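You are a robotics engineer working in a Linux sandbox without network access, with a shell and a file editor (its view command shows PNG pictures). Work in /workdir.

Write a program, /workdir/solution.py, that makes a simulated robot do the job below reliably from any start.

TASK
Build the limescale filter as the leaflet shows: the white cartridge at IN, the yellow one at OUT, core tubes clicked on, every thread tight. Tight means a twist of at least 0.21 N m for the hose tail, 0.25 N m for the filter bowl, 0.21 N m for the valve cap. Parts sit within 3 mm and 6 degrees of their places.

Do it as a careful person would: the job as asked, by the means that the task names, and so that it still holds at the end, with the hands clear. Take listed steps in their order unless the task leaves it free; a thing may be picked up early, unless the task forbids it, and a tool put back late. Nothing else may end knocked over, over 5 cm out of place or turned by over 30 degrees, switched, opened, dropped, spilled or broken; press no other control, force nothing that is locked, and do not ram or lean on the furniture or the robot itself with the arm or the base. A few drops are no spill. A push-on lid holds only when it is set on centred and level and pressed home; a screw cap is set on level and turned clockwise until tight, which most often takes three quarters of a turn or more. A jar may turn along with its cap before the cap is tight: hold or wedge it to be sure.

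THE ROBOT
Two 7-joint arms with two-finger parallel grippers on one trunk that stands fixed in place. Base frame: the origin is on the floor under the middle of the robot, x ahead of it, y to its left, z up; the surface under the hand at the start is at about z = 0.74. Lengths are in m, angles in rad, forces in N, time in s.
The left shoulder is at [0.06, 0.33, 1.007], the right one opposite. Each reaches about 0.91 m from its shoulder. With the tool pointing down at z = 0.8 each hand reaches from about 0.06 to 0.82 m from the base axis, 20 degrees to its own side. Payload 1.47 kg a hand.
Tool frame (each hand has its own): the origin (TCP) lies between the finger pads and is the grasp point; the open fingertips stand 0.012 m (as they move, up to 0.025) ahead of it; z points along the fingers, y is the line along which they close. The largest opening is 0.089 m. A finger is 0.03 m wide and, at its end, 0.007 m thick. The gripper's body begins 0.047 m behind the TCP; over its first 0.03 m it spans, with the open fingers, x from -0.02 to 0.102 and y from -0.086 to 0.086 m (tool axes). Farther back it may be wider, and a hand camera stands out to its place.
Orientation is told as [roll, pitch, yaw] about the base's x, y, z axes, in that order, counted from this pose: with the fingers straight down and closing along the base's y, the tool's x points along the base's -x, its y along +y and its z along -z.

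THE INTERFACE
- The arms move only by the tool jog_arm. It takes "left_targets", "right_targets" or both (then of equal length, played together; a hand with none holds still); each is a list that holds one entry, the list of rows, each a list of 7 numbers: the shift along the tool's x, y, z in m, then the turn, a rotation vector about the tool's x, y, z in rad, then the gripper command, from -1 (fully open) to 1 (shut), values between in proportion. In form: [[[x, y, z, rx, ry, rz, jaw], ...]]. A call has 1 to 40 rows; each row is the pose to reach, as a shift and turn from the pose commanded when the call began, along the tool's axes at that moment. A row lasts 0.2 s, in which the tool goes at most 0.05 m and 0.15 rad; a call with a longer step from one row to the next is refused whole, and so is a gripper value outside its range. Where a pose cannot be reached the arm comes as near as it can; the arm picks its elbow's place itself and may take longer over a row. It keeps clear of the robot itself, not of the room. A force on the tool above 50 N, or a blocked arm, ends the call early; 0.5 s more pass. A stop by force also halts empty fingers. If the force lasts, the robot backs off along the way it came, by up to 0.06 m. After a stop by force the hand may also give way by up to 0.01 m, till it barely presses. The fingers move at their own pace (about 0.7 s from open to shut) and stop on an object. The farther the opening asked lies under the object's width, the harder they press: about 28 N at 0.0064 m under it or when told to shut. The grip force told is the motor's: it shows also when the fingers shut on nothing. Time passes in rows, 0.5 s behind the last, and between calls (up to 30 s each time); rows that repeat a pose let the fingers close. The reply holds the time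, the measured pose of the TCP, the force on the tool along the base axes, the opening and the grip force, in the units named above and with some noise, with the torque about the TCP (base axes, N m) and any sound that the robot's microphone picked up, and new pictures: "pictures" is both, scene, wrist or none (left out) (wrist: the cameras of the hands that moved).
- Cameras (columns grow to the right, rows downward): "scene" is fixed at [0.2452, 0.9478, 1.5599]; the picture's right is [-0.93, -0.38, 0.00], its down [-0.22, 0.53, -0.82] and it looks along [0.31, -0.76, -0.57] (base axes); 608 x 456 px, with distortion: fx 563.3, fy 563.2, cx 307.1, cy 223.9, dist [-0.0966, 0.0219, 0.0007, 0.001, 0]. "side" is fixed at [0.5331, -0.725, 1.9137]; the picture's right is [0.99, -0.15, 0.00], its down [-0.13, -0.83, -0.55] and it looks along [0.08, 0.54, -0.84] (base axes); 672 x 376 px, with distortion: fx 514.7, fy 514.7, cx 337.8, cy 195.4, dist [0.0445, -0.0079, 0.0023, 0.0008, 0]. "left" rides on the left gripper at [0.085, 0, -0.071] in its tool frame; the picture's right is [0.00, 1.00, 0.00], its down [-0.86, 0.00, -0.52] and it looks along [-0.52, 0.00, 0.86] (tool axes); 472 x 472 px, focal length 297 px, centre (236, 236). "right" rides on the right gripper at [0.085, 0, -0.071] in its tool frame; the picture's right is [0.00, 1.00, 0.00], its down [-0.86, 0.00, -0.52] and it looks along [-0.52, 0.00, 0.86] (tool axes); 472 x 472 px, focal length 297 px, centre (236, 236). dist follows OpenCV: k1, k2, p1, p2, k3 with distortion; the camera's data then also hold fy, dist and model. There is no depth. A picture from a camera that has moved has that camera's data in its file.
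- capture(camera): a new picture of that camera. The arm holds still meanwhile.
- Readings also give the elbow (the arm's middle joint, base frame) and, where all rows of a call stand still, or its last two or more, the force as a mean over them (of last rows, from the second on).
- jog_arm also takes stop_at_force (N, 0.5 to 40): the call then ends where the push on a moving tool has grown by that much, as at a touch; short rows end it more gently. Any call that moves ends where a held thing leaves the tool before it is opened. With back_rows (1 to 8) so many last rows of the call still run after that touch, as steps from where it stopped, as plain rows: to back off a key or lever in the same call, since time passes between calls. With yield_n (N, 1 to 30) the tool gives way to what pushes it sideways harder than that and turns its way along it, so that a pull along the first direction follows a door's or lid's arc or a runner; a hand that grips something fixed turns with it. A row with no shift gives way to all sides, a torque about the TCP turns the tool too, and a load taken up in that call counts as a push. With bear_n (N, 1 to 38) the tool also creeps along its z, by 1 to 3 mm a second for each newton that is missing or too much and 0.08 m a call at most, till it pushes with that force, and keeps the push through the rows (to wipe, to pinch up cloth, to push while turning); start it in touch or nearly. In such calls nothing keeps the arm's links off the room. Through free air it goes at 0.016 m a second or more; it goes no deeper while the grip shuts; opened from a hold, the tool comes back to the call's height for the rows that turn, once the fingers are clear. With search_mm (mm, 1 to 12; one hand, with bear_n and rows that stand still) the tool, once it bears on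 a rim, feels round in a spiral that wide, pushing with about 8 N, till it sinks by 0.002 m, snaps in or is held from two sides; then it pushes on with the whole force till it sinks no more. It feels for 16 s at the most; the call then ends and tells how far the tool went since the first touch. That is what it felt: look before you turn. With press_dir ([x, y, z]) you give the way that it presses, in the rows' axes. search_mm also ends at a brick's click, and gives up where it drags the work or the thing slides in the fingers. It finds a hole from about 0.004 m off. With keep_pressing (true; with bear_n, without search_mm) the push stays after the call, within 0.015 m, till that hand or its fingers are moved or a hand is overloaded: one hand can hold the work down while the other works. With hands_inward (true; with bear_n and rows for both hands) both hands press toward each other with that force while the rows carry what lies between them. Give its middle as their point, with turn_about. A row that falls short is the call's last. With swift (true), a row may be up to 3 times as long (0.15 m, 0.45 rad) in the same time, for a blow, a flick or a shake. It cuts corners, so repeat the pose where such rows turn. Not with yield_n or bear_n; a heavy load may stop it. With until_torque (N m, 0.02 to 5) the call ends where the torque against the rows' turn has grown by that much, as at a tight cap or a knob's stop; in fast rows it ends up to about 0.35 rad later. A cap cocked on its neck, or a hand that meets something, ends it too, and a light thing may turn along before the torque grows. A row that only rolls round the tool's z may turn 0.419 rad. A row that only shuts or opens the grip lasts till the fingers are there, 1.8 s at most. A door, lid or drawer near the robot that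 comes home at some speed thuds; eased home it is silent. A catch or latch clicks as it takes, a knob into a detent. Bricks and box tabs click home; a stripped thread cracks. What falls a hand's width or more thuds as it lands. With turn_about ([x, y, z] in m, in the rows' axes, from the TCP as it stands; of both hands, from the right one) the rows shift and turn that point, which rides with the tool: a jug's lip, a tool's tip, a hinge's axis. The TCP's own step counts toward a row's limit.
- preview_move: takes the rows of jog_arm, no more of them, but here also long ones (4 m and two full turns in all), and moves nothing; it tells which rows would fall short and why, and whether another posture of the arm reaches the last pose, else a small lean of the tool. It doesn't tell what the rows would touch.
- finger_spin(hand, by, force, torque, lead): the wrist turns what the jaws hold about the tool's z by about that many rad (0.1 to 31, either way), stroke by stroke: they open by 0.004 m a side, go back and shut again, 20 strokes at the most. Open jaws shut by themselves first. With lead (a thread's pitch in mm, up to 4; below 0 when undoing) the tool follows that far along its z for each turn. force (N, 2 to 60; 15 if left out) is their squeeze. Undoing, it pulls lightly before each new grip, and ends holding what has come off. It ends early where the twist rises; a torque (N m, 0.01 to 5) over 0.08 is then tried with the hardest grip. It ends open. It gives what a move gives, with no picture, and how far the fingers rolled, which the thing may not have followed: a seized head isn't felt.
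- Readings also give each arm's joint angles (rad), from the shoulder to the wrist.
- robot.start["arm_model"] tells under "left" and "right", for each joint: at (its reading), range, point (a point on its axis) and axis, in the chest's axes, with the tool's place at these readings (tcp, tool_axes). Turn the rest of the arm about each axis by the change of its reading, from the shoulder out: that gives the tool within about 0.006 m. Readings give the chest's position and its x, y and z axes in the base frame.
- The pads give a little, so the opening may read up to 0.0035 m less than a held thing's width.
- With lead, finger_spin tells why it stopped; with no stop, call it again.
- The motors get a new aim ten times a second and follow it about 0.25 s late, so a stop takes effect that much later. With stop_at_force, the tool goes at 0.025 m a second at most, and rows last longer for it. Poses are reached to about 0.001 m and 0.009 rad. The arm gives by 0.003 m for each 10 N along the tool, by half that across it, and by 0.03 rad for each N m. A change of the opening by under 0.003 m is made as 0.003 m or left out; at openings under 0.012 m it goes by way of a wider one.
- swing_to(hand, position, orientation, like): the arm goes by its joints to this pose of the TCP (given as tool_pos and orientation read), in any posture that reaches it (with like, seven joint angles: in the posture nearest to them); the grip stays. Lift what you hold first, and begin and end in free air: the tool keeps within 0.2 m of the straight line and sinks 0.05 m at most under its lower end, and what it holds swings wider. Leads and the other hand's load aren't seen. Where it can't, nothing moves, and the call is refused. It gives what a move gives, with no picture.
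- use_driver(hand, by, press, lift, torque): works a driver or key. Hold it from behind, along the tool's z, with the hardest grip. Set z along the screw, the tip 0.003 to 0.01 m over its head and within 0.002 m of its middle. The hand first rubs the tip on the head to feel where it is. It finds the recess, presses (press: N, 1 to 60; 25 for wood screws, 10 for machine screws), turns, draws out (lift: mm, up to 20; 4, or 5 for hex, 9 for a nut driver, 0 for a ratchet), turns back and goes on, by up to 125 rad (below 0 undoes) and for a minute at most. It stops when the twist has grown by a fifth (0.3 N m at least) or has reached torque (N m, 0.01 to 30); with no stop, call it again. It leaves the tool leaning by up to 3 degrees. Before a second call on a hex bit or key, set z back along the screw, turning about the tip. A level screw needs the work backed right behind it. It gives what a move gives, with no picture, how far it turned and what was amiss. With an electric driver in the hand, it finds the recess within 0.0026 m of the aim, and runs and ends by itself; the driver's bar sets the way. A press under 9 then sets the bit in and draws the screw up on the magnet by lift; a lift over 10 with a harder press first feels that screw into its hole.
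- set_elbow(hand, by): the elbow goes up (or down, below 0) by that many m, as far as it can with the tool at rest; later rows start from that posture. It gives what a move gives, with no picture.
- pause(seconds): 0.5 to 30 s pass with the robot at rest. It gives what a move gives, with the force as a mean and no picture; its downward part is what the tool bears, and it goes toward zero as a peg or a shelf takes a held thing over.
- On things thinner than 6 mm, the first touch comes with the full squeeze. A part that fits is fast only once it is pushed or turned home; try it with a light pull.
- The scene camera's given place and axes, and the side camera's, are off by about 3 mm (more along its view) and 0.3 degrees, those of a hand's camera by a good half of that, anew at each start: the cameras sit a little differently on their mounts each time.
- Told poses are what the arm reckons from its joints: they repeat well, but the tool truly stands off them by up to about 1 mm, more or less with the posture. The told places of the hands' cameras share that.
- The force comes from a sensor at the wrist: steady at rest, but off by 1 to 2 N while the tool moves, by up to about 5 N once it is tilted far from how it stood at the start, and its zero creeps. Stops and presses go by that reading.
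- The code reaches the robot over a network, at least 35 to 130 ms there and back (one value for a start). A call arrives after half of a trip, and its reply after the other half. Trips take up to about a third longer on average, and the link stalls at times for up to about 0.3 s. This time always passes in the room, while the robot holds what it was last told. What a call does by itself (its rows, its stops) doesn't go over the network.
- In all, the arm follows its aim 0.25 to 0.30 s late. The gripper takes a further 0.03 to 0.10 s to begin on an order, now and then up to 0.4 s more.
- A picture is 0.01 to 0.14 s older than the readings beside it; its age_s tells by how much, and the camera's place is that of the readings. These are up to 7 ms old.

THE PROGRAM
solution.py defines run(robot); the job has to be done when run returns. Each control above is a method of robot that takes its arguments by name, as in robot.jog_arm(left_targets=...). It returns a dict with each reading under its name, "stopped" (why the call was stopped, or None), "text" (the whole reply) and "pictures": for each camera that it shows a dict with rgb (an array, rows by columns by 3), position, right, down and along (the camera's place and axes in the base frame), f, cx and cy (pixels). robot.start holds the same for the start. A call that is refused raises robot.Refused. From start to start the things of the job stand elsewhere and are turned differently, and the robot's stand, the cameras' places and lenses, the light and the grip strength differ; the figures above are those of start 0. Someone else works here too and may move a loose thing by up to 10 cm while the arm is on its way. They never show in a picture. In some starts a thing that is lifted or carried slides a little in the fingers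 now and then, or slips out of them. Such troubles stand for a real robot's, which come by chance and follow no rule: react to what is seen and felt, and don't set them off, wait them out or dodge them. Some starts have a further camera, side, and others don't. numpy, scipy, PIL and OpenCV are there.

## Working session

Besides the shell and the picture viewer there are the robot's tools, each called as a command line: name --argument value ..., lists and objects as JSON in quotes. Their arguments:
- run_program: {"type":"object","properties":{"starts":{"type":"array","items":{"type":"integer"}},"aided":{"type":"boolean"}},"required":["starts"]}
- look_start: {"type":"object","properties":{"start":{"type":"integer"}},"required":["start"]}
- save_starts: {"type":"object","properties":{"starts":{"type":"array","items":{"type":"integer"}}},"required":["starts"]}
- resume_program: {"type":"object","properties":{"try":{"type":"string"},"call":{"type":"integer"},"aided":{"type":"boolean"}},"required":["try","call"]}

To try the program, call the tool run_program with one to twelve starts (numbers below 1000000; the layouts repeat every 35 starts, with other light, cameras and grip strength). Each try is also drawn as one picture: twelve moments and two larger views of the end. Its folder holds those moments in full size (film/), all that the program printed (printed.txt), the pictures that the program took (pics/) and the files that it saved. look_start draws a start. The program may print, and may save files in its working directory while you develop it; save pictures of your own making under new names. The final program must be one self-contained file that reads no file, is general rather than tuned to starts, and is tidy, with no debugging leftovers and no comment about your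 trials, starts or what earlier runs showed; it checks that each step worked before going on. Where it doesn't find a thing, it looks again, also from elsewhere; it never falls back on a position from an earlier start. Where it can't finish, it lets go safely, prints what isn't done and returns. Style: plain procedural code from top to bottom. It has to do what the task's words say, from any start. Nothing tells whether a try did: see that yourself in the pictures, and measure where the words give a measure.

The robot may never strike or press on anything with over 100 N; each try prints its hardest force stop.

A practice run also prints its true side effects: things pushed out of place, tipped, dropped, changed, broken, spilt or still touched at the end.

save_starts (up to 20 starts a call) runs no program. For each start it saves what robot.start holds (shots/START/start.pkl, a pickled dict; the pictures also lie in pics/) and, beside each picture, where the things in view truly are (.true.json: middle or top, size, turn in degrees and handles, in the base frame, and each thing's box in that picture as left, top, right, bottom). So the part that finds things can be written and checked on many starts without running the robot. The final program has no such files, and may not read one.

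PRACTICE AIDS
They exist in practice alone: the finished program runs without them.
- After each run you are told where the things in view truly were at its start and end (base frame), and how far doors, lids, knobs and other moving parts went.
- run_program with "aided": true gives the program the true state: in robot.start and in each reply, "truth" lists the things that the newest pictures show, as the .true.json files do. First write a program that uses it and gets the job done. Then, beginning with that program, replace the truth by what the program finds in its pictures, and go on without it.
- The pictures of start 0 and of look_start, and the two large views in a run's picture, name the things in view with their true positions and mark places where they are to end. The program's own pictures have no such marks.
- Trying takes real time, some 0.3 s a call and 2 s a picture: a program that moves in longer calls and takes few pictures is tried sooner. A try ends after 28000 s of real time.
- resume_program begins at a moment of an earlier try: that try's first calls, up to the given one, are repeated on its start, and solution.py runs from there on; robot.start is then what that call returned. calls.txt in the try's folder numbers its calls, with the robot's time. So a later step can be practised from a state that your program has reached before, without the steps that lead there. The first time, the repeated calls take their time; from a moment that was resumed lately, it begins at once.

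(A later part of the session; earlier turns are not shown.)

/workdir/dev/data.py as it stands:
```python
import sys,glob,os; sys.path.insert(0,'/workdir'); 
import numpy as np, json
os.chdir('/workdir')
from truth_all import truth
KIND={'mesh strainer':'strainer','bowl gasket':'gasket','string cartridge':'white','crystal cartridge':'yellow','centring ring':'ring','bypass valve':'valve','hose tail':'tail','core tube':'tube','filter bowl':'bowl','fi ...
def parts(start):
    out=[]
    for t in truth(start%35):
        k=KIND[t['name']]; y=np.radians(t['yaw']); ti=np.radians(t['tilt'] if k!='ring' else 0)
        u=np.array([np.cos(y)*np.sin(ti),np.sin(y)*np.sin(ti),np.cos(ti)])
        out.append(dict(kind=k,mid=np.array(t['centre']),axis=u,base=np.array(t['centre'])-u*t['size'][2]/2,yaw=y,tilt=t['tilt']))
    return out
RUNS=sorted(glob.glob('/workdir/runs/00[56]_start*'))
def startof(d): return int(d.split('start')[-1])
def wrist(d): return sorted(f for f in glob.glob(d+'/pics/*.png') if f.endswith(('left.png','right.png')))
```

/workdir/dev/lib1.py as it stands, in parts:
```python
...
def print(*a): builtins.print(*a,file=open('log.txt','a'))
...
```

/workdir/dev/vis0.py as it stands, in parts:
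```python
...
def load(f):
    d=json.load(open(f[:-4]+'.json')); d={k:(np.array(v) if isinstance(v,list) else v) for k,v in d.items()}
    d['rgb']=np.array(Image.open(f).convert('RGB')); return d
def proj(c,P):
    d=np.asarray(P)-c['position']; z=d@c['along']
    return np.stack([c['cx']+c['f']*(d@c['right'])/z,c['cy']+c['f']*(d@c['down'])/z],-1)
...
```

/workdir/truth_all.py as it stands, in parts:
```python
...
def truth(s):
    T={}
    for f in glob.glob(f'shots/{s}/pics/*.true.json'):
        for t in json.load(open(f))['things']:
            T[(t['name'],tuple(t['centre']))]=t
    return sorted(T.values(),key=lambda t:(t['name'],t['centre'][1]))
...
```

```bash
cd /workdir; cat dev/headfit.py dev/partfit.py dev/vis0.py dev/mont.py truth_all.py; cat dev/e1.py; ls runs; ls shots | head -50
```

```text
from fit0 import *
import glob
names='x y yaw z port neck vy rp rpi rn rni rv rvi rpin zn zv zpin ztop L W Lp Wp zp'.split()
x0=[0.705,-0.019,-np.pi/2,0.7925, .118,.052,-.030,.0124,.0082,.0218,.018,.0102,.0063,.003,0.004,0,-0.001,-0.014,.137,.041,.145,.054,-0.043]
sig=[.003,.003,.01,.003]+[.002]*19
def model(x,c):
    d=dict(zip(names,x)); k=x[23:29] if c['hand']=='left' else x[29:35]
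    L=[]
    for s in(-1,1):
        L+=[circle([s*d['port'],0,0],d['rp']),circle([s*d['port'],0,0],d['rpi'])]
        L+=[circle([s*d['neck'],0,d['zn']],d['rn']),circle([s*d['neck'],0,d['zn']],d['rni']),circle([s*d['neck'],0,d['zpin']],d['rpin'],12)]
    L+=[circle([0,d['vy'],d['zv']],d['rv']),circle([0,d['vy'],d['zv']],d['rvi'])]
    l,w,z=d['L'],d['W'],d['ztop']
    o=-0.004; L+=[line([-l,w+o,z],[l,w+o,z]),line([-l,o-w,z],[-l,w+o,z],8),line([l,o-w,z],[l,w+o,z],8)]
    l,w,z=d['Lp'],d['Wp'],d['zp']
    L+=[line([-l,o-w,z],[l,o-w,z]),line([-l,o-w,z],[-l,o-0.7*w,z],5),line([l,o-w,z],[l,o-0.7*w,z],5)]
    R=Rot.from_euler('z',d['yaw']).as_matrix()
    P=np.vstack([a for a,b in L])@R.T+[d['x'],d['y'],d['z']]; T=np.vstack([b for a,b in L])@R.T
    vis=np.ones(len(P),bool)
    if c['name'].split('/')[-1] in('005_left.png','006_left.png','007_left.png','018_right.png'): vis[-66:]=False
    return P,T,vis,k
if __name__=='__main__':
    V=[view(f'/workdir/runs/004_start0/pics/{n}.png') for n in '002_left 003_left 005_left 006_left 007_left 010_left 015_right 017_right 018_right'.split()]+[view(f'/workdir/runs/003_start0/pics/{n}.png') for n in '002_left 012_left 013_left 014_left 017_left'.split()]
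    x=np.array(x0+[0]*12); s=np.array(sig+([.002]*3+[.003]*3)*2)
    s1=s.copy(); s1[4:23]=1e-5
    x=solve(x,model,V,[5,4],s1)
    x=solve(x,model,V,[4,3,3,2,2,1.5,1.5],s,np.array(x0+[0]*12))
    print({n:round(float(v)*1000,2) for n,v in zip(names,x)}); print((x[23:]*1000).round(2).reshape(2,6)); np.save('/workdir/dev/k0.npy',x[23:])
    draw(x,model,V[:1]+V[3:4]+V[7:8],'/workdir/pics/m.png')
from fit0 import *
K=np.load('k0.npy')
def outline(cyls,bores,b,u,eye,n=36):
    u=u/np.linalg.norm(u); w=eye-b; h=w@u; w=w-h*u; dist=np.linalg.norm(w); e1=w/dist; e2=np.cross(u,e1); A=np.stack([e1,e2,u],1)
    P=[];T=[];S=[]
    for r,h0,h1 in cyls:
        for z in(h0,h1):
            p,t=circle([0,0,z],r,n);P.append(p);T.append(t)
        c=min(r/dist,1); s=np.sqrt(1-c*c)
        for sg in(-1,1):
            p,t=line([r*c,sg*r*s,h0],[r*c,sg*r*s,h1],10);P.append(p);T.append(t)
    n0=sum(map(len,P))
    for r,z in bores:
        p,t=circle([0,0,z],r,n);P.append(p);T.append(t)
    P=np.vstack(P);T=np.vstack(T); D=np.array([dist,0,h])-P; vis=np.ones(len(P),bool)
    for r,h0,h1 in cyls:
        r,h0,h1=r-2e-4,h0+1e-4,h1-1e-4
        a=(D[:,:2]**2).sum(1);bb=(P[:,:2]*D[:,:2]).sum(1);cc=(P[:,:2]**2).sum(1)-r*r;q=bb*bb-a*cc;sq=np.sqrt(np.maximum(q,0))
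        z0=(h0-P[:,2])/D[:,2];z1=(h1-P[:,2])/D[:,2]
        vis&=~((q>0)&(np.maximum(np.maximum((-bb-sq)/a,np.minimum(z0,z1)),0)<np.minimum((-bb+sq)/a,np.maximum(z0,z1))))
    return b+P@A.T,T@A.T,vis
def fitpart(name,b,u,dims,shape,files,out):
    V=[view('/workdir/runs/'+{'3':'003','4':'004'}[f[0]]+'_start0/pics/'+f[2:]+'.png') for f in files.split()]
    nm=list(dims); u=np.array(u,float); lying=abs(u[2])<0.5
    def model(x,c):
        k=K[:6] if c['hand']=='left' else K[6:]
        cy,bo=shape(**dict(zip(nm,x[6:])))
        return (*outline(cy,bo,x[:3],Rot.from_rotvec(x[3:6]).apply(u),corrected(c,k)[0]),k)
    x0=np.array(list(b)+[0,0,0]+[v/1000 for v in dims.values()]); s=np.array([.002,.002,.0005]+[0.02 if lying else 1e-4]*3+[.001]*len(nm))
    s1=s.copy(); s1[6:]=1e-5
    x=solve(x0,model,V,[5,4],s1,verbose=False); x=solve(x,model,V,[4,3,3,2,2,1.5],s,x0,verbose=False)
    print(name,(x[:3]*1000).round(1),np.degrees(x[3:6]).round(1),{n:round(float(v)*1000,2) for n,v in zip(nm,x[6:])})
    draw(x,model,V[:3],out,size=310)
if __name__=='__main__':
    o=[f'/tmp/p{i}.png' for i in range(10)]
    fitpart('strainer',[.552,.112,.747],[0,0,1],dict(r=7,R=8,h=19,H=23),lambda r,R,h,H:([(r,0,h),(R,h,H)],[]),'3:018_left 3:023_left 3:022_left',o[0])
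    fitpart('valve',[.581,.103,.747],[0,0,1],dict(r=5.6,R=6,h=19,H=24),lambda r,R,h,H:([(r,0,h),(R,h,H)],[]),'3:018_left 3:023_left 3:017_left 3:022_left',o[1])
    fitpart('cap',[.552,-.045,.747],[0,0,1],dict(r=14,H=25),lambda r,H:([(r,0,H)],[]),'3:019_left 3:017_left 4:025_right 4:039_right 3:022_left',o[2])
    fitpart('tail',[.5544,-.1705,.763],[-0.017,1,0],dict(R=15.6,r=6,h=25,H=49),lambda r,R,h,H:([(R,0,h),(r,h,H)],[]),'4:025_right 4:039_right 3:000_left',o[3])
    fitpart('tube',[.605,.197,.747],[0,0,1],dict(r=7,H=75),lambda r,H:([(r,0,H)],[]),'3:023_left 3:025_left 3:027_left 4:011_left',o[4])
    fitpart('string',[.65,-.245,.747],[0,0,1],dict(r=17,H=64,ri=7.5),lambda r,H,ri:([(r,0,H)],[(ri,H)]),'4:019_right 4:015_right 3:000_right',o[5])
    fitpart('crystal',[.68,.192,.747],[0,0,1],dict(r=17,H=64,ri=7.5),lambda r,H,ri:([(r,0,H)],[(ri,H)]),'3:025_left 3:027_left 4:012_left 4:011_left 3:023_left',o[6])
    fitpart('ring',[.605,.282,.747],[0,0,1],dict(r=20,H=12,ri=7.5),lambda r,H,ri:([(r,0,H)],[(ri,H)]),'3:030_left 3:027_left 3:025_left 3:028_left 3:023_left',o[7])
    fitpart('gasket',[.69,.282,.755],[0,0,1],dict(r=28,H=4,ri=22.5),lambda r,H,ri:([(r,0,H)],[(ri,H)]),'3:028_left 3:027_left 3:025_left 3:030_left',o[8])
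    fitpart('bowl',[.7758,-.2538,.7745],[-0.122,-0.992,-0.017],dict(R=27,r=25,h=14,H=79),lambda r,R,h,H:([(R,0,h),(r,h,H)],[]),'4:021_right 4:022_right 4:019_right',o[9])
    I=[np.array(Image.open(f)) for f in o]; Image.fromarray(np.hstack([np.vstack(I[:5]),np.vstack(I[5:])])).save('/workdir/pics/m.png')
import numpy as np, json, cv2
from PIL import Image
from scipy.spatial.transform import Rotation as Rot
R0=np.diag([-1.,1.,-1.])
def rpy(r=0,p=0,y=0): return Rot.from_euler('xyz',[r,p,y]).as_matrix()@R0
def load(f):
    d=json.load(open(f[:-4]+'.json')); d={k:(np.array(v) if isinstance(v,list) else v) for k,v in d.items()}
    d['rgb']=np.array(Image.open(f).convert('RGB')); return d
def proj(c,P):
    d=np.asarray(P)-c['position']; z=d@c['along']
    return np.stack([c['cx']+c['f']*(d@c['right'])/z,c['cy']+c['f']*(d@c['down'])/z],-1)
def ray(c,uv):
    uv=np.asarray(uv,float); return c['along']+((uv[...,0]-c['cx'])/c['f'])[...,None]*c['right']+((uv[...,1]-c['cy'])/c['f'])[...,None]*c['down']
def rect(c,o,a,b,ar,br,s=0.00025):
    A,B=np.meshgrid(np.arange(*ar,s),np.arange(*br,s))
    uv=proj(c,np.asarray(o)+A[...,None]*np.asarray(a)+B[...,None]*np.asarray(b)).astype(np.float32)-0.5
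    return cv2.remap(c['rgb'],uv[...,0],uv[...,1],cv2.INTER_CUBIC)
def grid(im,ar,br,s,g=0.01,lab=2):
    im=im.copy()
    for k in range(int(np.ceil(ar[0]/g)),int(ar[1]/g)+1):
        x=int(round((k*g-ar[0])/s)); im[::4,min(x,im.shape[1]-1)]=(0,255,255) if k else (255,0,0)
        if k%lab==0: cv2.putText(im,str(round(k*g*1000)),(x-8,10),0,0.35,(255,255,0))
    for k in range(int(np.ceil(br[0]/g)),int(br[1]/g)+1):
        y=int(round((k*g-br[0])/s)); im[min(y,im.shape[0]-1),::4]=(0,255,255) if k else (255,0,0)
        if k%lab==0: cv2.putText(im,str(round(k*g*1000)),(0,y+3),0,0.35,(255,255,0))
    return im
import sys
from PIL import Image,ImageDraw
def mont(files,out,cols=3,scale=1.0,rot=False,crop=None):
    ims=[Image.open(f).convert('RGB') for f in files]
    if crop: ims=[i.crop(crop) for i in ims]
    if rot: ims=[i.rotate(180) for i in ims]
    w=int(max(i.width for i in ims)*scale);h=int(max(i.height for i in ims)*scale)
    M=Image.new('RGB',(w*cols,h*((len(ims)+cols-1)//cols)))
    for k,(f,i) in enumerate(zip(files,ims)):
        i=i.resize((int(i.width*scale),int(i.height*scale)),Image.LANCZOS); ImageDraw.Draw(i).text((3,3),f.split('/')[-1],fill='magenta')
        M.paste(i,((k%cols)*w,(k//cols)*h))
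    M.save(out)
if __name__=='__main__':
    import argparse
    a=argparse.ArgumentParser();a.add_argument('files',nargs='+');a.add_argument('-o',default='/workdir/pics/m.png');a.add_argument('-c',type=int,default=3);a.add_argument('-s',type=float,default=1);a.add_argument('-r',action='store_true');a.add_argument('--crop')
    a=a.parse_args(); mont(a.files,a.o,a.c,a.s,a.r,tuple(map(int,a.crop.split(','))) if a.crop else None)
import json,glob,sys
def truth(s):
    T={}
    for f in glob.glob(f'shots/{s}/pics/*.true.json'):
        for t in json.load(open(f))['things']:
            T[(t['name'],tuple(t['centre']))]=t
    return sorted(T.values(),key=lambda t:(t['name'],t['centre'][1]))
if __name__=='__main__':
  for s in map(int,sys.argv[1:]):
    print('--',s, [f.split('_')[-1] for f in glob.glob(f'shots/{s}/pics/*.png')])
    for t in truth(s):
        print('  ',t['name'],t['centre'],t['size'],t['yaw'],t['tilt'],t['foot_top_z'],{k:v for k,v in t.items() if k not in('name','centre','size','yaw','tilt','foot_top_z','box')} or '')
from lib1 import *
import os
def where(h,name,near):
    move(h,[near[0],near[1],0.93],tag=None); cap(h)
    c=[t for t in S['truth'] if name in t['name']]
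    t=min(c,key=lambda t:np.hypot(t['centre'][0]-near[0],t['centre'][1]-near[1])); print('   at',t['name'],t['centre']); return t['centre'][:2]
def pick(h,name,near,z,gap,yaw,safe=0.93):
    move(h,[near[0],near[1],safe],rpy(0,0,yaw),gap); xy=where(h,name,near)
    move(h,[*xy,safe]); move(h,[*xy,z+0.03]); move(h,[*xy,z],step=0.015,tag='at '+name); cap(h)
    grip(h,0,'grip'); move(h,[*xy,safe]); cap(h)
def probe(h,xy,z,yaw,depth,name,offs=(2.5,2,1.5,1,0.5)):
    move(h,[*xy,0.93],rpy(0,0,yaw)); move(h,[*xy,z+0.01]); move(h,[*xy,z]); cap(h)
    R=pose(h)[1]; d=S['dir'][0]*R[:,0]+S['dir'][1]*R[:,1]
    for o in offs:
        p=np.array([*xy,z])+d*o/1000
        move(h,p); move(h,p); e=(pose(h)[0]-[*xy,z])@R*1000
        rel(h,[0,0,-depth],step=0.002,stop_at_force=3); 
        dz=(z-pose(h)[0][2])*1000; print('PROBE',name,o,e.round(1),'sank %.1f'%dz,((pose(h)[0]-[*xy,z])@R*1000).round(1))
        if dz>9: break
        rel(h,[0,0,dz/1000])
    tr(name+' head')
def run(robot):
    init(robot); k=int(os.getcwd().split('start')[-1])//35; S['dir']=[(1,0),(0,1),(-1,0),(0,-1)][k%4]
    move('right',[0.35,-0.45,1.0],rpy(0,0,-0.8)); h='left'
    o=np.array([0.655,-0.018]); port=o+[0,0.1176]; neck=o+[0,0.0519]; vp=o+[-0.0298,0]
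    pick(h,'valve',(0.427,-0.025),0.764-0.009+tip(0.012),0.03,0.)
    probe(h,vp,0.792+0.003+0.015+tip(0.012),0.6,0.02,'valve'); grip(h,0.025); rel(h,[0,0,0.09])
    pick(h,'strainer',(0.519,0.079),0.770-0.008+tip(0.016),0.035,0.6)
    probe(h,port,0.792+0.003+0.015+tip(0.016),0.6,0.02,'strainer'); grip(h,0.03); rel(h,[0,0,0.09])
    pick(h,'tube',(0.555,0.197),0.822-0.02+tip(0.014),0.035,0.9)
    probe(h,neck,0.791+0.003+0.055+tip(0.014),0.9,0.02,'tube')
    rel(h,[0,0,0.004],step=0.001,stop_at_force=1.5,tag='pull'); rel(h,[0,0,-0.006],step=0.002,stop_at_force=3,tag='down')
    for f in (8,14,20):
        still(h,8,'bear %d'%f,bear_n=f); tr('tube head')
    still(h,2,'rest')
    rel(h,[0,0,0.006],step=0.001,stop_at_force=1.5,tag='pull'); tr('tube head')
    rel(h,[0,0,0.015],step=0.002,tag='pull hard',hold=3); tr('tube head')
    rel(h,[0,0,-0.025],step=0.002,stop_at_force=6,tag='down'); tr('tube head')
003_start0
004_start0
005_start10
005_start24
005_start3
005_start4
006_start37
006_start40
006_start41
006_start43
006_start47
006_start50
006_start51
006_start58
006_start60
006_start63
006_start66
006_start67
007_start2
008_start2
009_start2
010_start2
011_start2
012_start2
013_start2
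014_start2
015_start2
016_start2
017_start107
017_start2
017_start37
017_start72
0
1
10
11
12
13
14
15
16
17
18
19
2
20
21
22
23
24
25
26
27
28
29
3
30
31
32
33
34
4
5
6
7
8
9
```

View /workdir/start0/pics/000_scene.png

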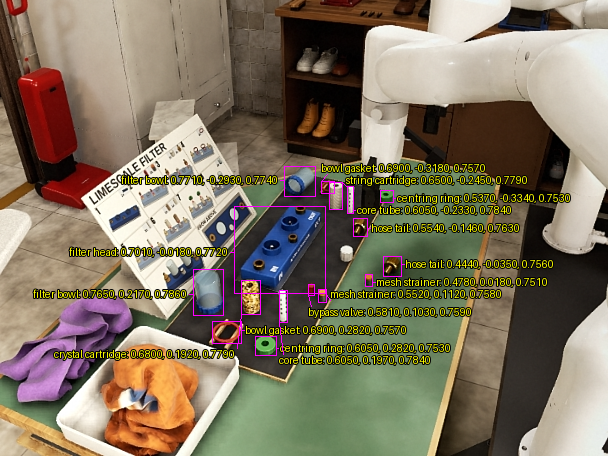

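```bash
cd /workdir; d=runs/006_start43; ls $d/pics; python3 dev/mont.py -r -c 4 -s 0.9 $(ls $d/pics/*left.png $d/pics/*right.png | sort | head -12)
```

```text
000_left.json
000_left.png
000_right.json
000_right.png
000_scene.json
000_scene.png
000_side.json
000_side.png
001_left.json
001_left.png
001_right.json
001_right.png
002_left.json
002_left.png
002_right.json
002_right.png
003_left.json
003_left.png
003_right.json
003_right.png
005_left.json
005_left.png
005_right.json
005_right.png
008_left.json
008_left.png
010_left.json
010_left.png
013_left.json
013_left.png
017_right.json
017_right.png
019_right.json
019_right.png
022_right.json
022_right.png
```

View /workdir/pics/m.png

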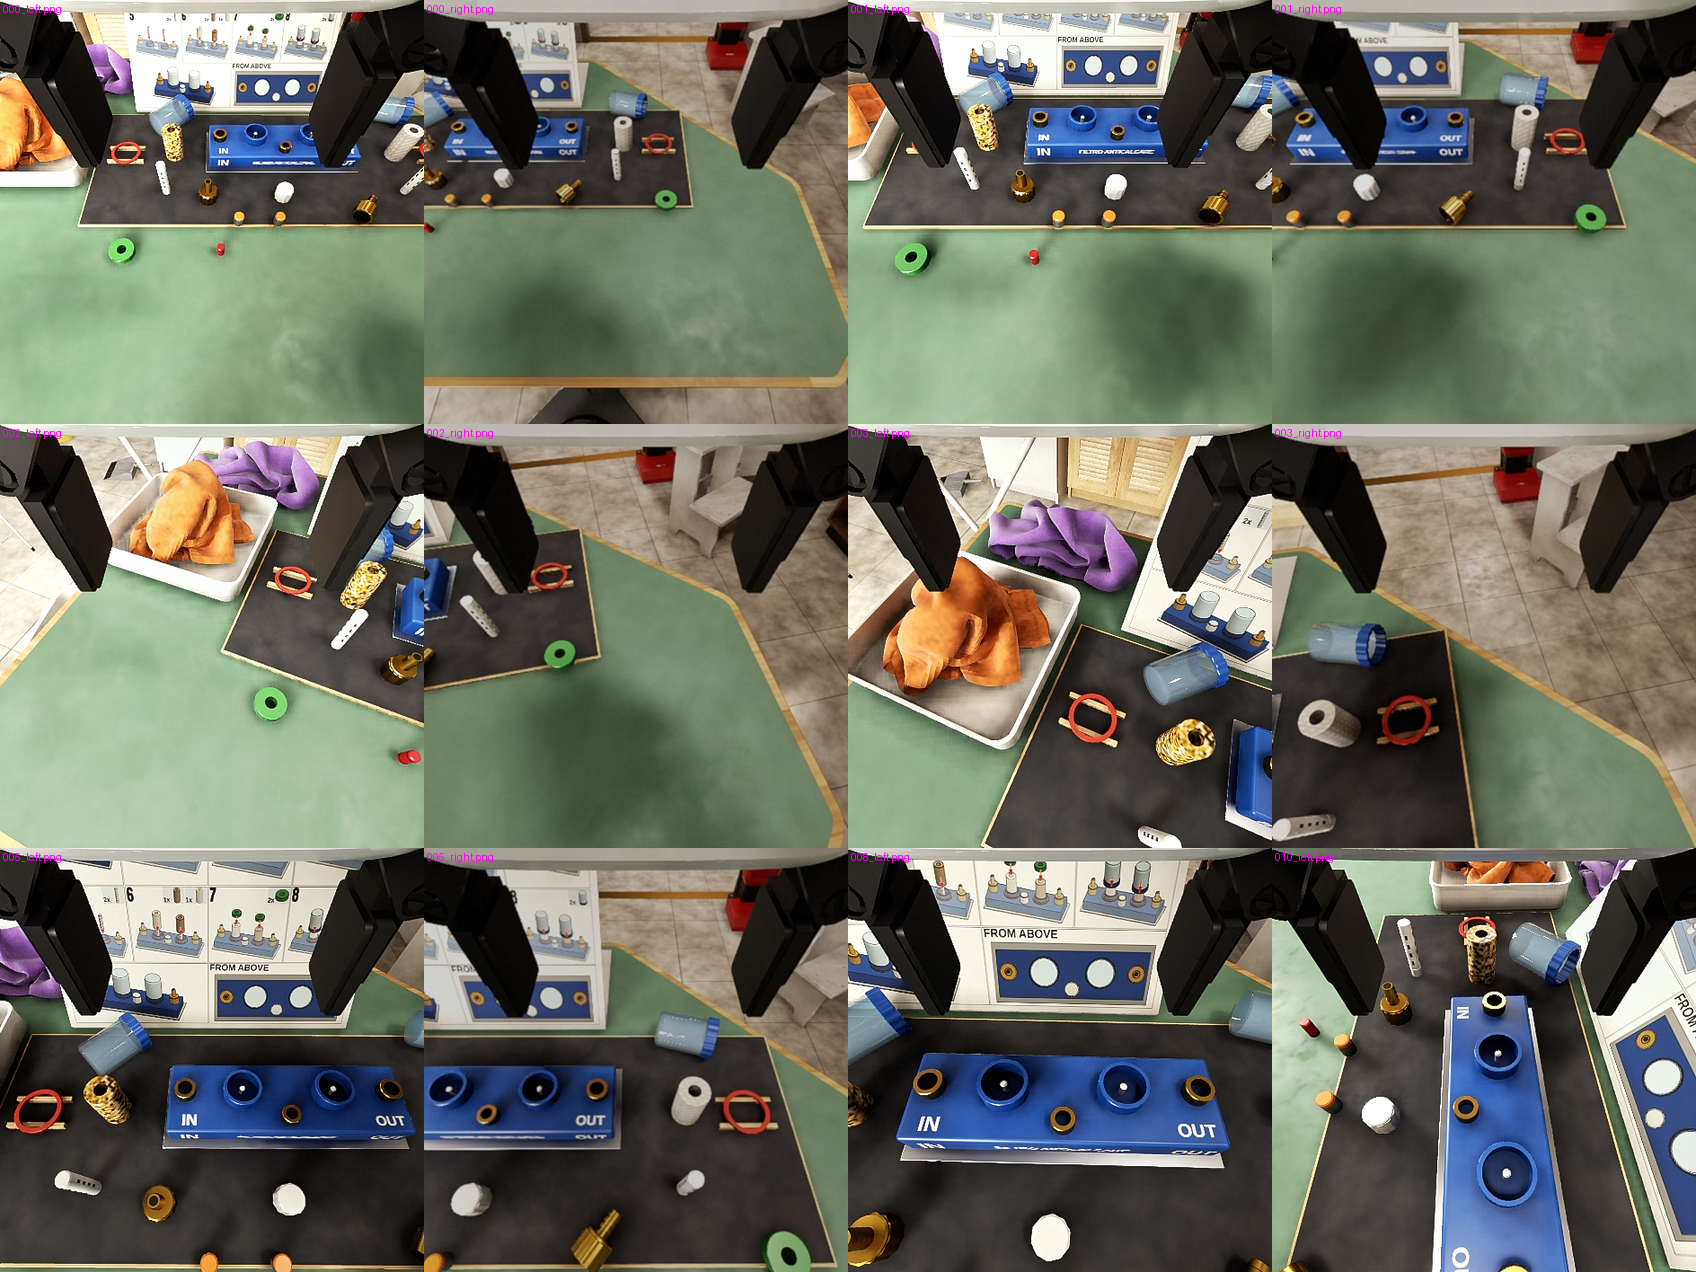

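```bash
cd /workdir; python3 - <<'E'
import sys; sys.path.insert(0,'dev')
from data import *
from truth_all import truth
for s in range(35):
    T=truth(s); h=[t for t in T if t['name']=='filter head'][0]
    o=f"{s:2d} H{h['centre'][0]*1000:.0f},{h['centre'][1]*1000:.0f},{h['yaw']:.0f} |"
    for t in T:
        k=KIND[t['name']]
        if k=='head': continue
        o+=f" {k[:3]}{t['centre'][0]*1000:.0f},{t['centre'][1]*1000:.0f}"+(f"/{t['tilt']:.0f}" if t['tilt']>3 else '')
    print(o)
E
```

```text
 0 H701,-18,-90 | gas690,-318 gas690,282 val581,103 rin537,-334 rin605,282 tub605,-233 tub605,197 yel680,192 bow771,-293/91 bow765,217 tai554,-146/90 tai444,-35/90 str478,18 str552,112 whi650,-245
 1 H687,87,-91 | gas640,-218 gas640,382 val490,159 rin510,-233 rin513,368 tub555,-133 tub555,297 yel646,289 bow724,-225/91 bow715,317 tai511,-71/90 tai396,118/90 str489,-10 str384,34 whi704,-137
 2 H651,-18,-90 | gas640,-318 gas640,282 val427,-25 rin502,-306 rin558,254 tub555,-233 tub555,197 yel630,192 bow778,-284/98 bow715,217 tai491,-240/90 tai540,122 str407,17 str519,79 whi633,-250
 3 H651,-18,-90 | gas640,-318 gas640,282 val495,42 rin434,-326 rin476,278/14 tub555,-233 tub555,197 yel634,169 bow776,-243/84 bow715,217 tai519,-132/90 tai497,81/110 str531,-6 str541,93 whi612,-242
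 4 H701,32,-90 | gas690,-268 gas690,332 val521,-56/90 rin546,-294 rin526,300/14 tub605,-183 tub605,247 yel703,267 bow796,-217/92 bow765,267 tai529,-102/90 tai591,108/90 str428,53 str496,102 whi657,-183
 5 H663,71,-95 | gas640,-218 gas640,382 val541,35 rin558,-259 rin525,361 tub555,-133 tub555,297 yel636,308 bow725,-174/91 bow717,278/91 tai425,-70/110 tai434,217/90 str492,17 str496,55 whi630,-128
 6 H651,132,-90 | gas640,-168 gas640,432 val494,121 rin506,-217 rin483,406/20 tub555,-83 tub555,347 yel645,327 bow719,-118/91 bow715,367 tai514,-94/90 tai450,123/90 str517,23 str416,52 whi630,-78
 7 H651,32,-90 | gas640,-268 gas640,332 val547,142 rin551,-341/13 rin550,303 tub555,-183 tub555,247 yel630,242 bow719,-326/90 bow715,267 tai506,-202/90 tai502,145/90 str504,-5 str547,175 whi630,-178
 8 H701,82,-90 | gas690,-218 gas690,382 val489,202 rin545,-226 rin490,358 tub605,-133 tub605,297 yel694,288 bow798,-151/91 bow775,299/91 tai562,-47/90 tai590,222 str541,104 str541,171 whi693,-144
 9 H651,32,-90 | gas640,-268 gas640,332 val434,158 rin550,-382 rin506,334 tub555,-183 tub555,247 yel649,242 bow688,-196/91 bow726,255/91 tai507,-169/90 tai475,-14/90 str415,36 str528,133 whi630,-178
10 H651,82,-90 | gas640,-218 gas640,382 val415,97 rin471,-260/12 rin476,380/15 tub555,-133 tub555,297 yel636,307 bow774,-229/83 bow715,317 tai441,-60/110 tai536,101/90 str492,-11 str466,143/90 whi727,-145
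11 H651,82,-90 | gas640,-218 gas640,382 val495,171 rin435,-208 rin411,365 tub555,-133 tub555,297 yel647,318 bow727,-263/91 bow711,273/91 tai509,-102/90 tai542,47/90 str510,-29 str498,40 whi620,-149
12 H701,32,-90 | gas690,-268 gas690,332 val551,7 rin533,-319/21 rin613,303 tub605,-183 tub605,247 yel683,216 bow797,-237/91 bow765,267 tai554,-104/110 tai445,24/90 str599,3 str519,76/90 whi680,-178
13 H651,82,-90 | gas640,-218 gas640,382 val504,117 rin506,-189 rin541,353 tub555,-133 tub555,297 yel636,313 bow715,-251/91 bow716,289/91 tai506,-85/90 tai377,165/90 str526,161 str497,220 whi630,-128
14 H651,82,-90 | gas640,-218 gas640,382 val530,-29 rin519,-245 rin441,375 tub555,-133 tub555,297 yel641,269 bow725,-145/91 bow715,317 tai724,-233/90 tai419,33/90 str522,187 str440,219 whi625,-147
15 H701,82,-90 | gas690,-218 gas690,382 val461,80 rin617,-290/13 rin578,375 tub605,-133 tub605,297 yel680,292 bow544,-128/91 bow765,317 tai764,-260/90 tai543,95/90 str591,108 str545,171 whi781,-170
16 H651,-18,-90 | gas640,-318 gas640,282 val442,-101 rin424,-310 rin502,260 tub555,-233 tub555,197 yel630,192 bow763,-332/90 bow715,217 tai497,-200/110 tai429,121/90 str466,14/90 str425,40 whi702,-249
17 H651,82,-90 | gas640,-218 gas640,382 val451,86 rin529,-233 rin500,357 tub555,-133 tub555,297 yel630,292 bow780,-226/98 bow723,308/91 tai459,-55/109 tai485,162/90 str408,75 str544,101 whi702,-219
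18 H651,82,-90 | gas640,-218 gas640,382 val432,203 rin496,-253 rin469,362/11 tub555,-133 tub555,297 yel604,299 bow742,-120/91 bow715,317 tai445,-63/110 tai420,81/90 str424,29 str416,143 whi640,-130
19 H651,132,-90 | gas640,-168 gas640,432 val475,277 rin569,-232/18 rin417,433 tub555,-83 tub555,347 yel630,342 bow753,-81/90 bow715,367 tai508,-76/90 tai400,101/90 str459,75 str504,185 whi630,-78
20 H651,82,-90 | gas640,-218 gas640,382 val453,-3 rin439,-216 rin476,360/15 tub555,-133 tub555,297 yel606,283 bow753,-226/91 bow715,317 tai509,-89/90 tai508,216/90 str540,93 str433,144 whi630,-128
21 H639,111,84 | gas640,-218 gas640,382 val507,151 rin533,-284/17 rin497,350 tub555,-133 tub555,297 yel602,307 bow741,-130/91 bow715,317 tai517,-68/90 tai467,1/90 str410,36 str428,98 whi670,-139
22 H701,132,-90 | gas690,-168 gas690,432 val539,49 rin557,-235/17 rin595,404 tub605,-83 tub605,347 yel664,368 bow782,-77/91 bow765,367 tai787,-195/90 tai563,261/90 str583,43 str518,150/90 whi680,-78
23 H701,132,-90 | gas690,-168 gas690,432 val557,172 rin429,-154 rin529,432/17 tub605,-83 tub605,347 yel680,342 bow827,-87/84 bow749,350/91 tai650,-96/90 tai463,171/110 str461,47 str544,132 whi755,-174
24 H736,79,90 | gas690,-218 gas690,382 val466,161 rin592,-256 rin473,372 tub605,-133 tub605,297 yel662,284 bow791,-164/91 bow765,317 tai590,-58 tai562,211/90 str547,-21 str561,147 whi657,-130
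25 H727,183,-78 | gas690,-118 gas690,482 val500,206 rin471,-127 rin606,507 tub605,-33 tub605,397 yel653,395 bow771,-93/91 bow774,405/91 tai528,-38/90 tai589,154/90 str546,140 str497,173 whi680,-28
26 H651,82,-90 | gas640,-218 gas640,382 val476,139 rin523,-269 rin508,367 tub555,-133 tub555,297 yel630,292 bow746,-213/93 bow715,317 tai443,-99/110 tai540,222 str384,75 str397,126 whi613,-127
27 H701,32,-90 | gas690,-268 gas690,332 val517,79 rin563,-280 rin587,301 tub605,-183 tub605,247 yel699,217 bow826,-243/83 bow765,267 tai543,-113/90 tai575,-4/90 str482,4 str520,8 whi645,-198
28 H651,82,-90 | gas640,-218 gas640,382 val470,224/90 rin483,-210/20 rin549,364 tub555,-133 tub555,297 yel648,293 bow775,-173/83 bow729,314/91 tai497,-50/90 tai413,171/90 str511,40 str419,46 whi646,-151
29 H651,82,-90 | gas640,-218 gas640,382 val497,174 rin567,-289/14 rin537,355 tub555,-133 tub555,297 yel630,292 bow728,-198/91 bow691,297/91 tai494,-99/90 tai537,198/90 str420,69 str428,124 whi612,-126
30 H679,85,-86 | gas640,-218 gas640,382 val472,-27/90 rin514,-212 rin560,416 tub555,-133 tub555,297 yel653,294 bow777,-156/99 bow715,317 tai549,-79/90 tai503,220/90 str547,31 str413,115 whi615,-141
31 H701,32,-90 | gas690,-268 gas690,332 val548,94 rin532,-279/20 rin614,353 tub605,-183 tub605,247 yel681,226 bow774,-284/91 bow760,251/91 tai796,-198/90 tai466,125/110 str546,-58 str582,3 whi720,-172
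32 H663,1,92 | gas640,-318 gas640,282 val409,-116 rin403,-397 rin476,280/15 tub555,-233 tub555,197 yel600,210 bow503,-231/90 bow715,217 tai526,-159/90 tai546,51/90 str424,62 str477,106 whi610,-243
33 H651,132,-90 | gas640,-168 gas640,432 val472,26 rin438,-202 rin495,430 tub555,-83 tub555,347 yel604,320 bow737,-79/91 bow715,367 tai719,-225/90 tai418,239/90 str434,51 str541,181 whi630,-78
34 H651,-18,-90 | gas640,-318 gas640,282 val413,50 rin512,-301 rin565,268 tub555,-233 tub555,197 yel607,165 bow752,-285/92 bow715,217 tai462,-207/110 tai553,122/90 str418,-56 str550,10 whi630,-228
```

```bash
cd /workdir; cat > dev/colstat2.py <<'E'
import sys; sys.path.insert(0,'/workdir/dev')
from data import *; from vis0 import *
for d in RUNS:
    s=startof(d); P=parts(s); H=[p for p in P if p['kind']=='head'][0]; g=[p for p in P if p['kind']=='gasket']
    x0=g[0]['mid'][0]+0.011; y0=(g[0]['mid'][1]+g[1]['mid'][1])/2
    for hand in('left','right'):
        T=[];M=[];W=[]
        for f in wrist(d):
            if hand not in f: continue
            c=load(f); im=cv2.GaussianBlur(c['rgb'],(0,0),1).astype(float)
            def samp(Q):
                uv=proj(c,Q).round().astype(int); ok=(uv.min(1)>0)&(uv[:,0]<472)&(uv[:,1]<280)
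                return im[uv[ok,1],uv[ok,0]]
            r=np.random.rand(2000,2)
            t=samp(np.c_[0.3+0.15*r[:,0],y0-0.3+0.6*r[:,1],0.74+0*r[:,0]]); m=samp(np.c_[x0-0.13+0.07*r[:,0],y0-0.33+0.66*r[:,1],0.747+0*r[:,0]])
            if len(t)>200:T.append(np.median(t,0))
            if len(m)>200:M.append(np.r_[np.median(m,0),np.percentile(m.max(1),80)])
        T=np.array(T);M=np.array(M)
        print(s,hand[0],'table',T.mean(0).round(),T[:,1].min(),T[:,1].max(),(T.mean(0)/T.mean(0)[1]).round(2),'mat',M.mean(0).round(),M[:,3].min().round(),M[:,3].max().round(),(M.mean(0)[:3]/M.mean(0)[1]).round(2))
E
python3 dev/colstat2.py
```

```text
10 l table [125. 142. 110.] 124.0 175.0 [0.88 1.   0.77] mat [73. 63. 56. 87.] 76.0 106.0 [1.17 1.   0.89]
10 r table [103. 122.  90.] 94.0 146.0 [0.85 1.   0.74] mat [64. 56. 54. 87.] 65.0 112.0 [1.13 1.   0.96]
24 l table [137. 166. 128.] 130.0 185.0 [0.83 1.   0.77] mat [65. 61. 56. 74.] 68.0 84.0 [1.06 1.   0.92]
24 r table [124. 152. 115.] 131.0 180.0 [0.82 1.   0.76] mat [72. 68. 63. 86.] 79.0 94.0 [1.06 1.   0.93]
3 l table [127. 154. 111.] 152.0 157.0 [0.82 1.   0.72] mat [64. 59. 53. 74.] 61.0 93.0 [1.08 1.   0.89]
3 r table [131. 153. 106.] 143.0 165.0 [0.86 1.   0.69] mat [65. 58. 50. 75.] 64.0 86.0 [1.12 1.   0.88]
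4 l table [160. 183. 145.] 162.0 210.0 [0.87 1.   0.79] mat [85. 76. 70. 95.] 75.0 117.0 [1.12 1.   0.92]
4 r table [139. 161. 120.] 153.0 167.0 [0.86 1.   0.74] mat [84. 74. 67. 99.] 91.0 107.0 [1.13 1.   0.91]
37 l table [157. 180. 135.] 170.0 191.0 [0.87 1.   0.75] mat [ 85.  77.  68. 103.] 88.0 147.0 [1.1  1.   0.89]
37 r table [135. 158. 116.] 135.0 185.0 [0.86 1.   0.73] mat [81. 74. 65. 93.] 83.0 98.0 [1.1  1.   0.88]
40 l table [172. 183. 138.] 173.0 199.0 [0.94 1.   0.75] mat [ 95.  80.  72. 103.] 96.0 109.0 [1.19 1.   0.9 ]
40 r table [146. 168. 127.] 162.0 181.5 [0.87 1.   0.75] mat [87. 77. 72. 98.] 93.0 103.0 [1.13 1.   0.93]
41 l table [151. 164. 123.] 146.0 176.0 [0.92 1.   0.75] mat [79. 67. 60. 85.] 69.0 95.0 [1.17 1.   0.89]
41 r table [ 93. 115.  89.] 84.0 133.0 [0.81 1.   0.78] mat [65. 62. 62. 76.] 69.0 86.0 [1.05 1.   1.  ]
43 l table [149. 177. 139.] 167.0 196.0 [0.84 1.   0.79] mat [67. 62. 58. 77.] 59.0 93.0 [1.08 1.   0.94]
43 r table [100. 120.  90.] 114.0 124.0 [0.84 1.   0.75] mat [53. 47. 45. 60.] 54.0 67.0 [1.12 1.   0.95]
47 l table [129. 171. 145.] 139.0 207.0 [0.75 1.   0.85] mat [64. 68. 70. 90.] 73.0 132.0 [0.94 1.   1.03]
47 r table [ 98. 130. 100.] 114.0 139.0 [0.75 1.   0.77] mat [57. 57. 56. 67.] 59.0 73.0 [1.   1.   0.99]
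50 l table [162. 191. 158.] 160.0 213.0 [0.85 1.   0.82] mat [86. 82. 78. 95.] 92.0 103.0 [1.05 1.   0.96]
50 r table [140. 169. 133.] 143.0 184.0 [0.83 1.   0.79] mat [75. 72. 68. 92.] 84.0 118.0 [1.05 1.   0.94]
51 l table [129. 152. 115.] 134.0 170.0 [0.85 1.   0.76] mat [72. 65. 62. 79.] 71.0 88.0 [1.11 1.   0.96]
51 r table [108. 124.  89.] 117.0 136.0 [0.88 1.   0.72] mat [64. 55. 50. 73.] 67.0 77.0 [1.16 1.   0.91]
58 l table [138. 156. 124.] 134.0 179.0 [0.88 1.   0.79] mat [79. 71. 67. 85.] 79.0 91.0 [1.11 1.   0.94]
58 r table [126. 155. 117.] 125.0 199.0 [0.81 1.   0.76] mat [78. 74. 69. 91.] 81.0 96.0 [1.05 1.   0.94]
60 l table [145. 176. 139.] 160.0 197.0 [0.82 1.   0.79] mat [76. 74. 71. 85.] 80.0 90.0 [1.04 1.   0.96]
60 r table [101. 139. 113.] 127.0 154.0 [0.73 1.   0.81] mat [62. 65. 66. 77.] 64.0 82.0 [0.95 1.   1.02]
63 l table [162. 186. 150.] 175.0 192.0 [0.87 1.   0.8 ] mat [86. 79. 75. 94.] 90.0 97.0 [1.09 1.   0.94]
63 r table [124. 152. 115.] 107.0 190.0 [0.81 1.   0.76] mat [79. 74. 70. 91.] 84.0 99.0 [1.06 1.   0.94]
66 l table [151. 177. 143.] 155.0 192.0 [0.85 1.   0.81] mat [81. 76. 73. 91.] 83.0 99.0 [1.08 1.   0.97]
66 r table [114. 144. 114.] 142.0 148.0 [0.79 1.   0.79] mat [76. 73. 73. 92.] 85.0 101.0 [1.04 1.   1.  ]
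67 l table [126. 154. 123.] 140.0 167.0 [0.82 1.   0.8 ] mat [69. 66. 64. 77.] 60.0 85.0 [1.06 1.   0.98]
67 r table [124. 145. 111.] 116.0 165.0 [0.86 1.   0.76] mat [76. 67. 63. 89.] 75.0 105.0 [1.13 1.   0.94]
```

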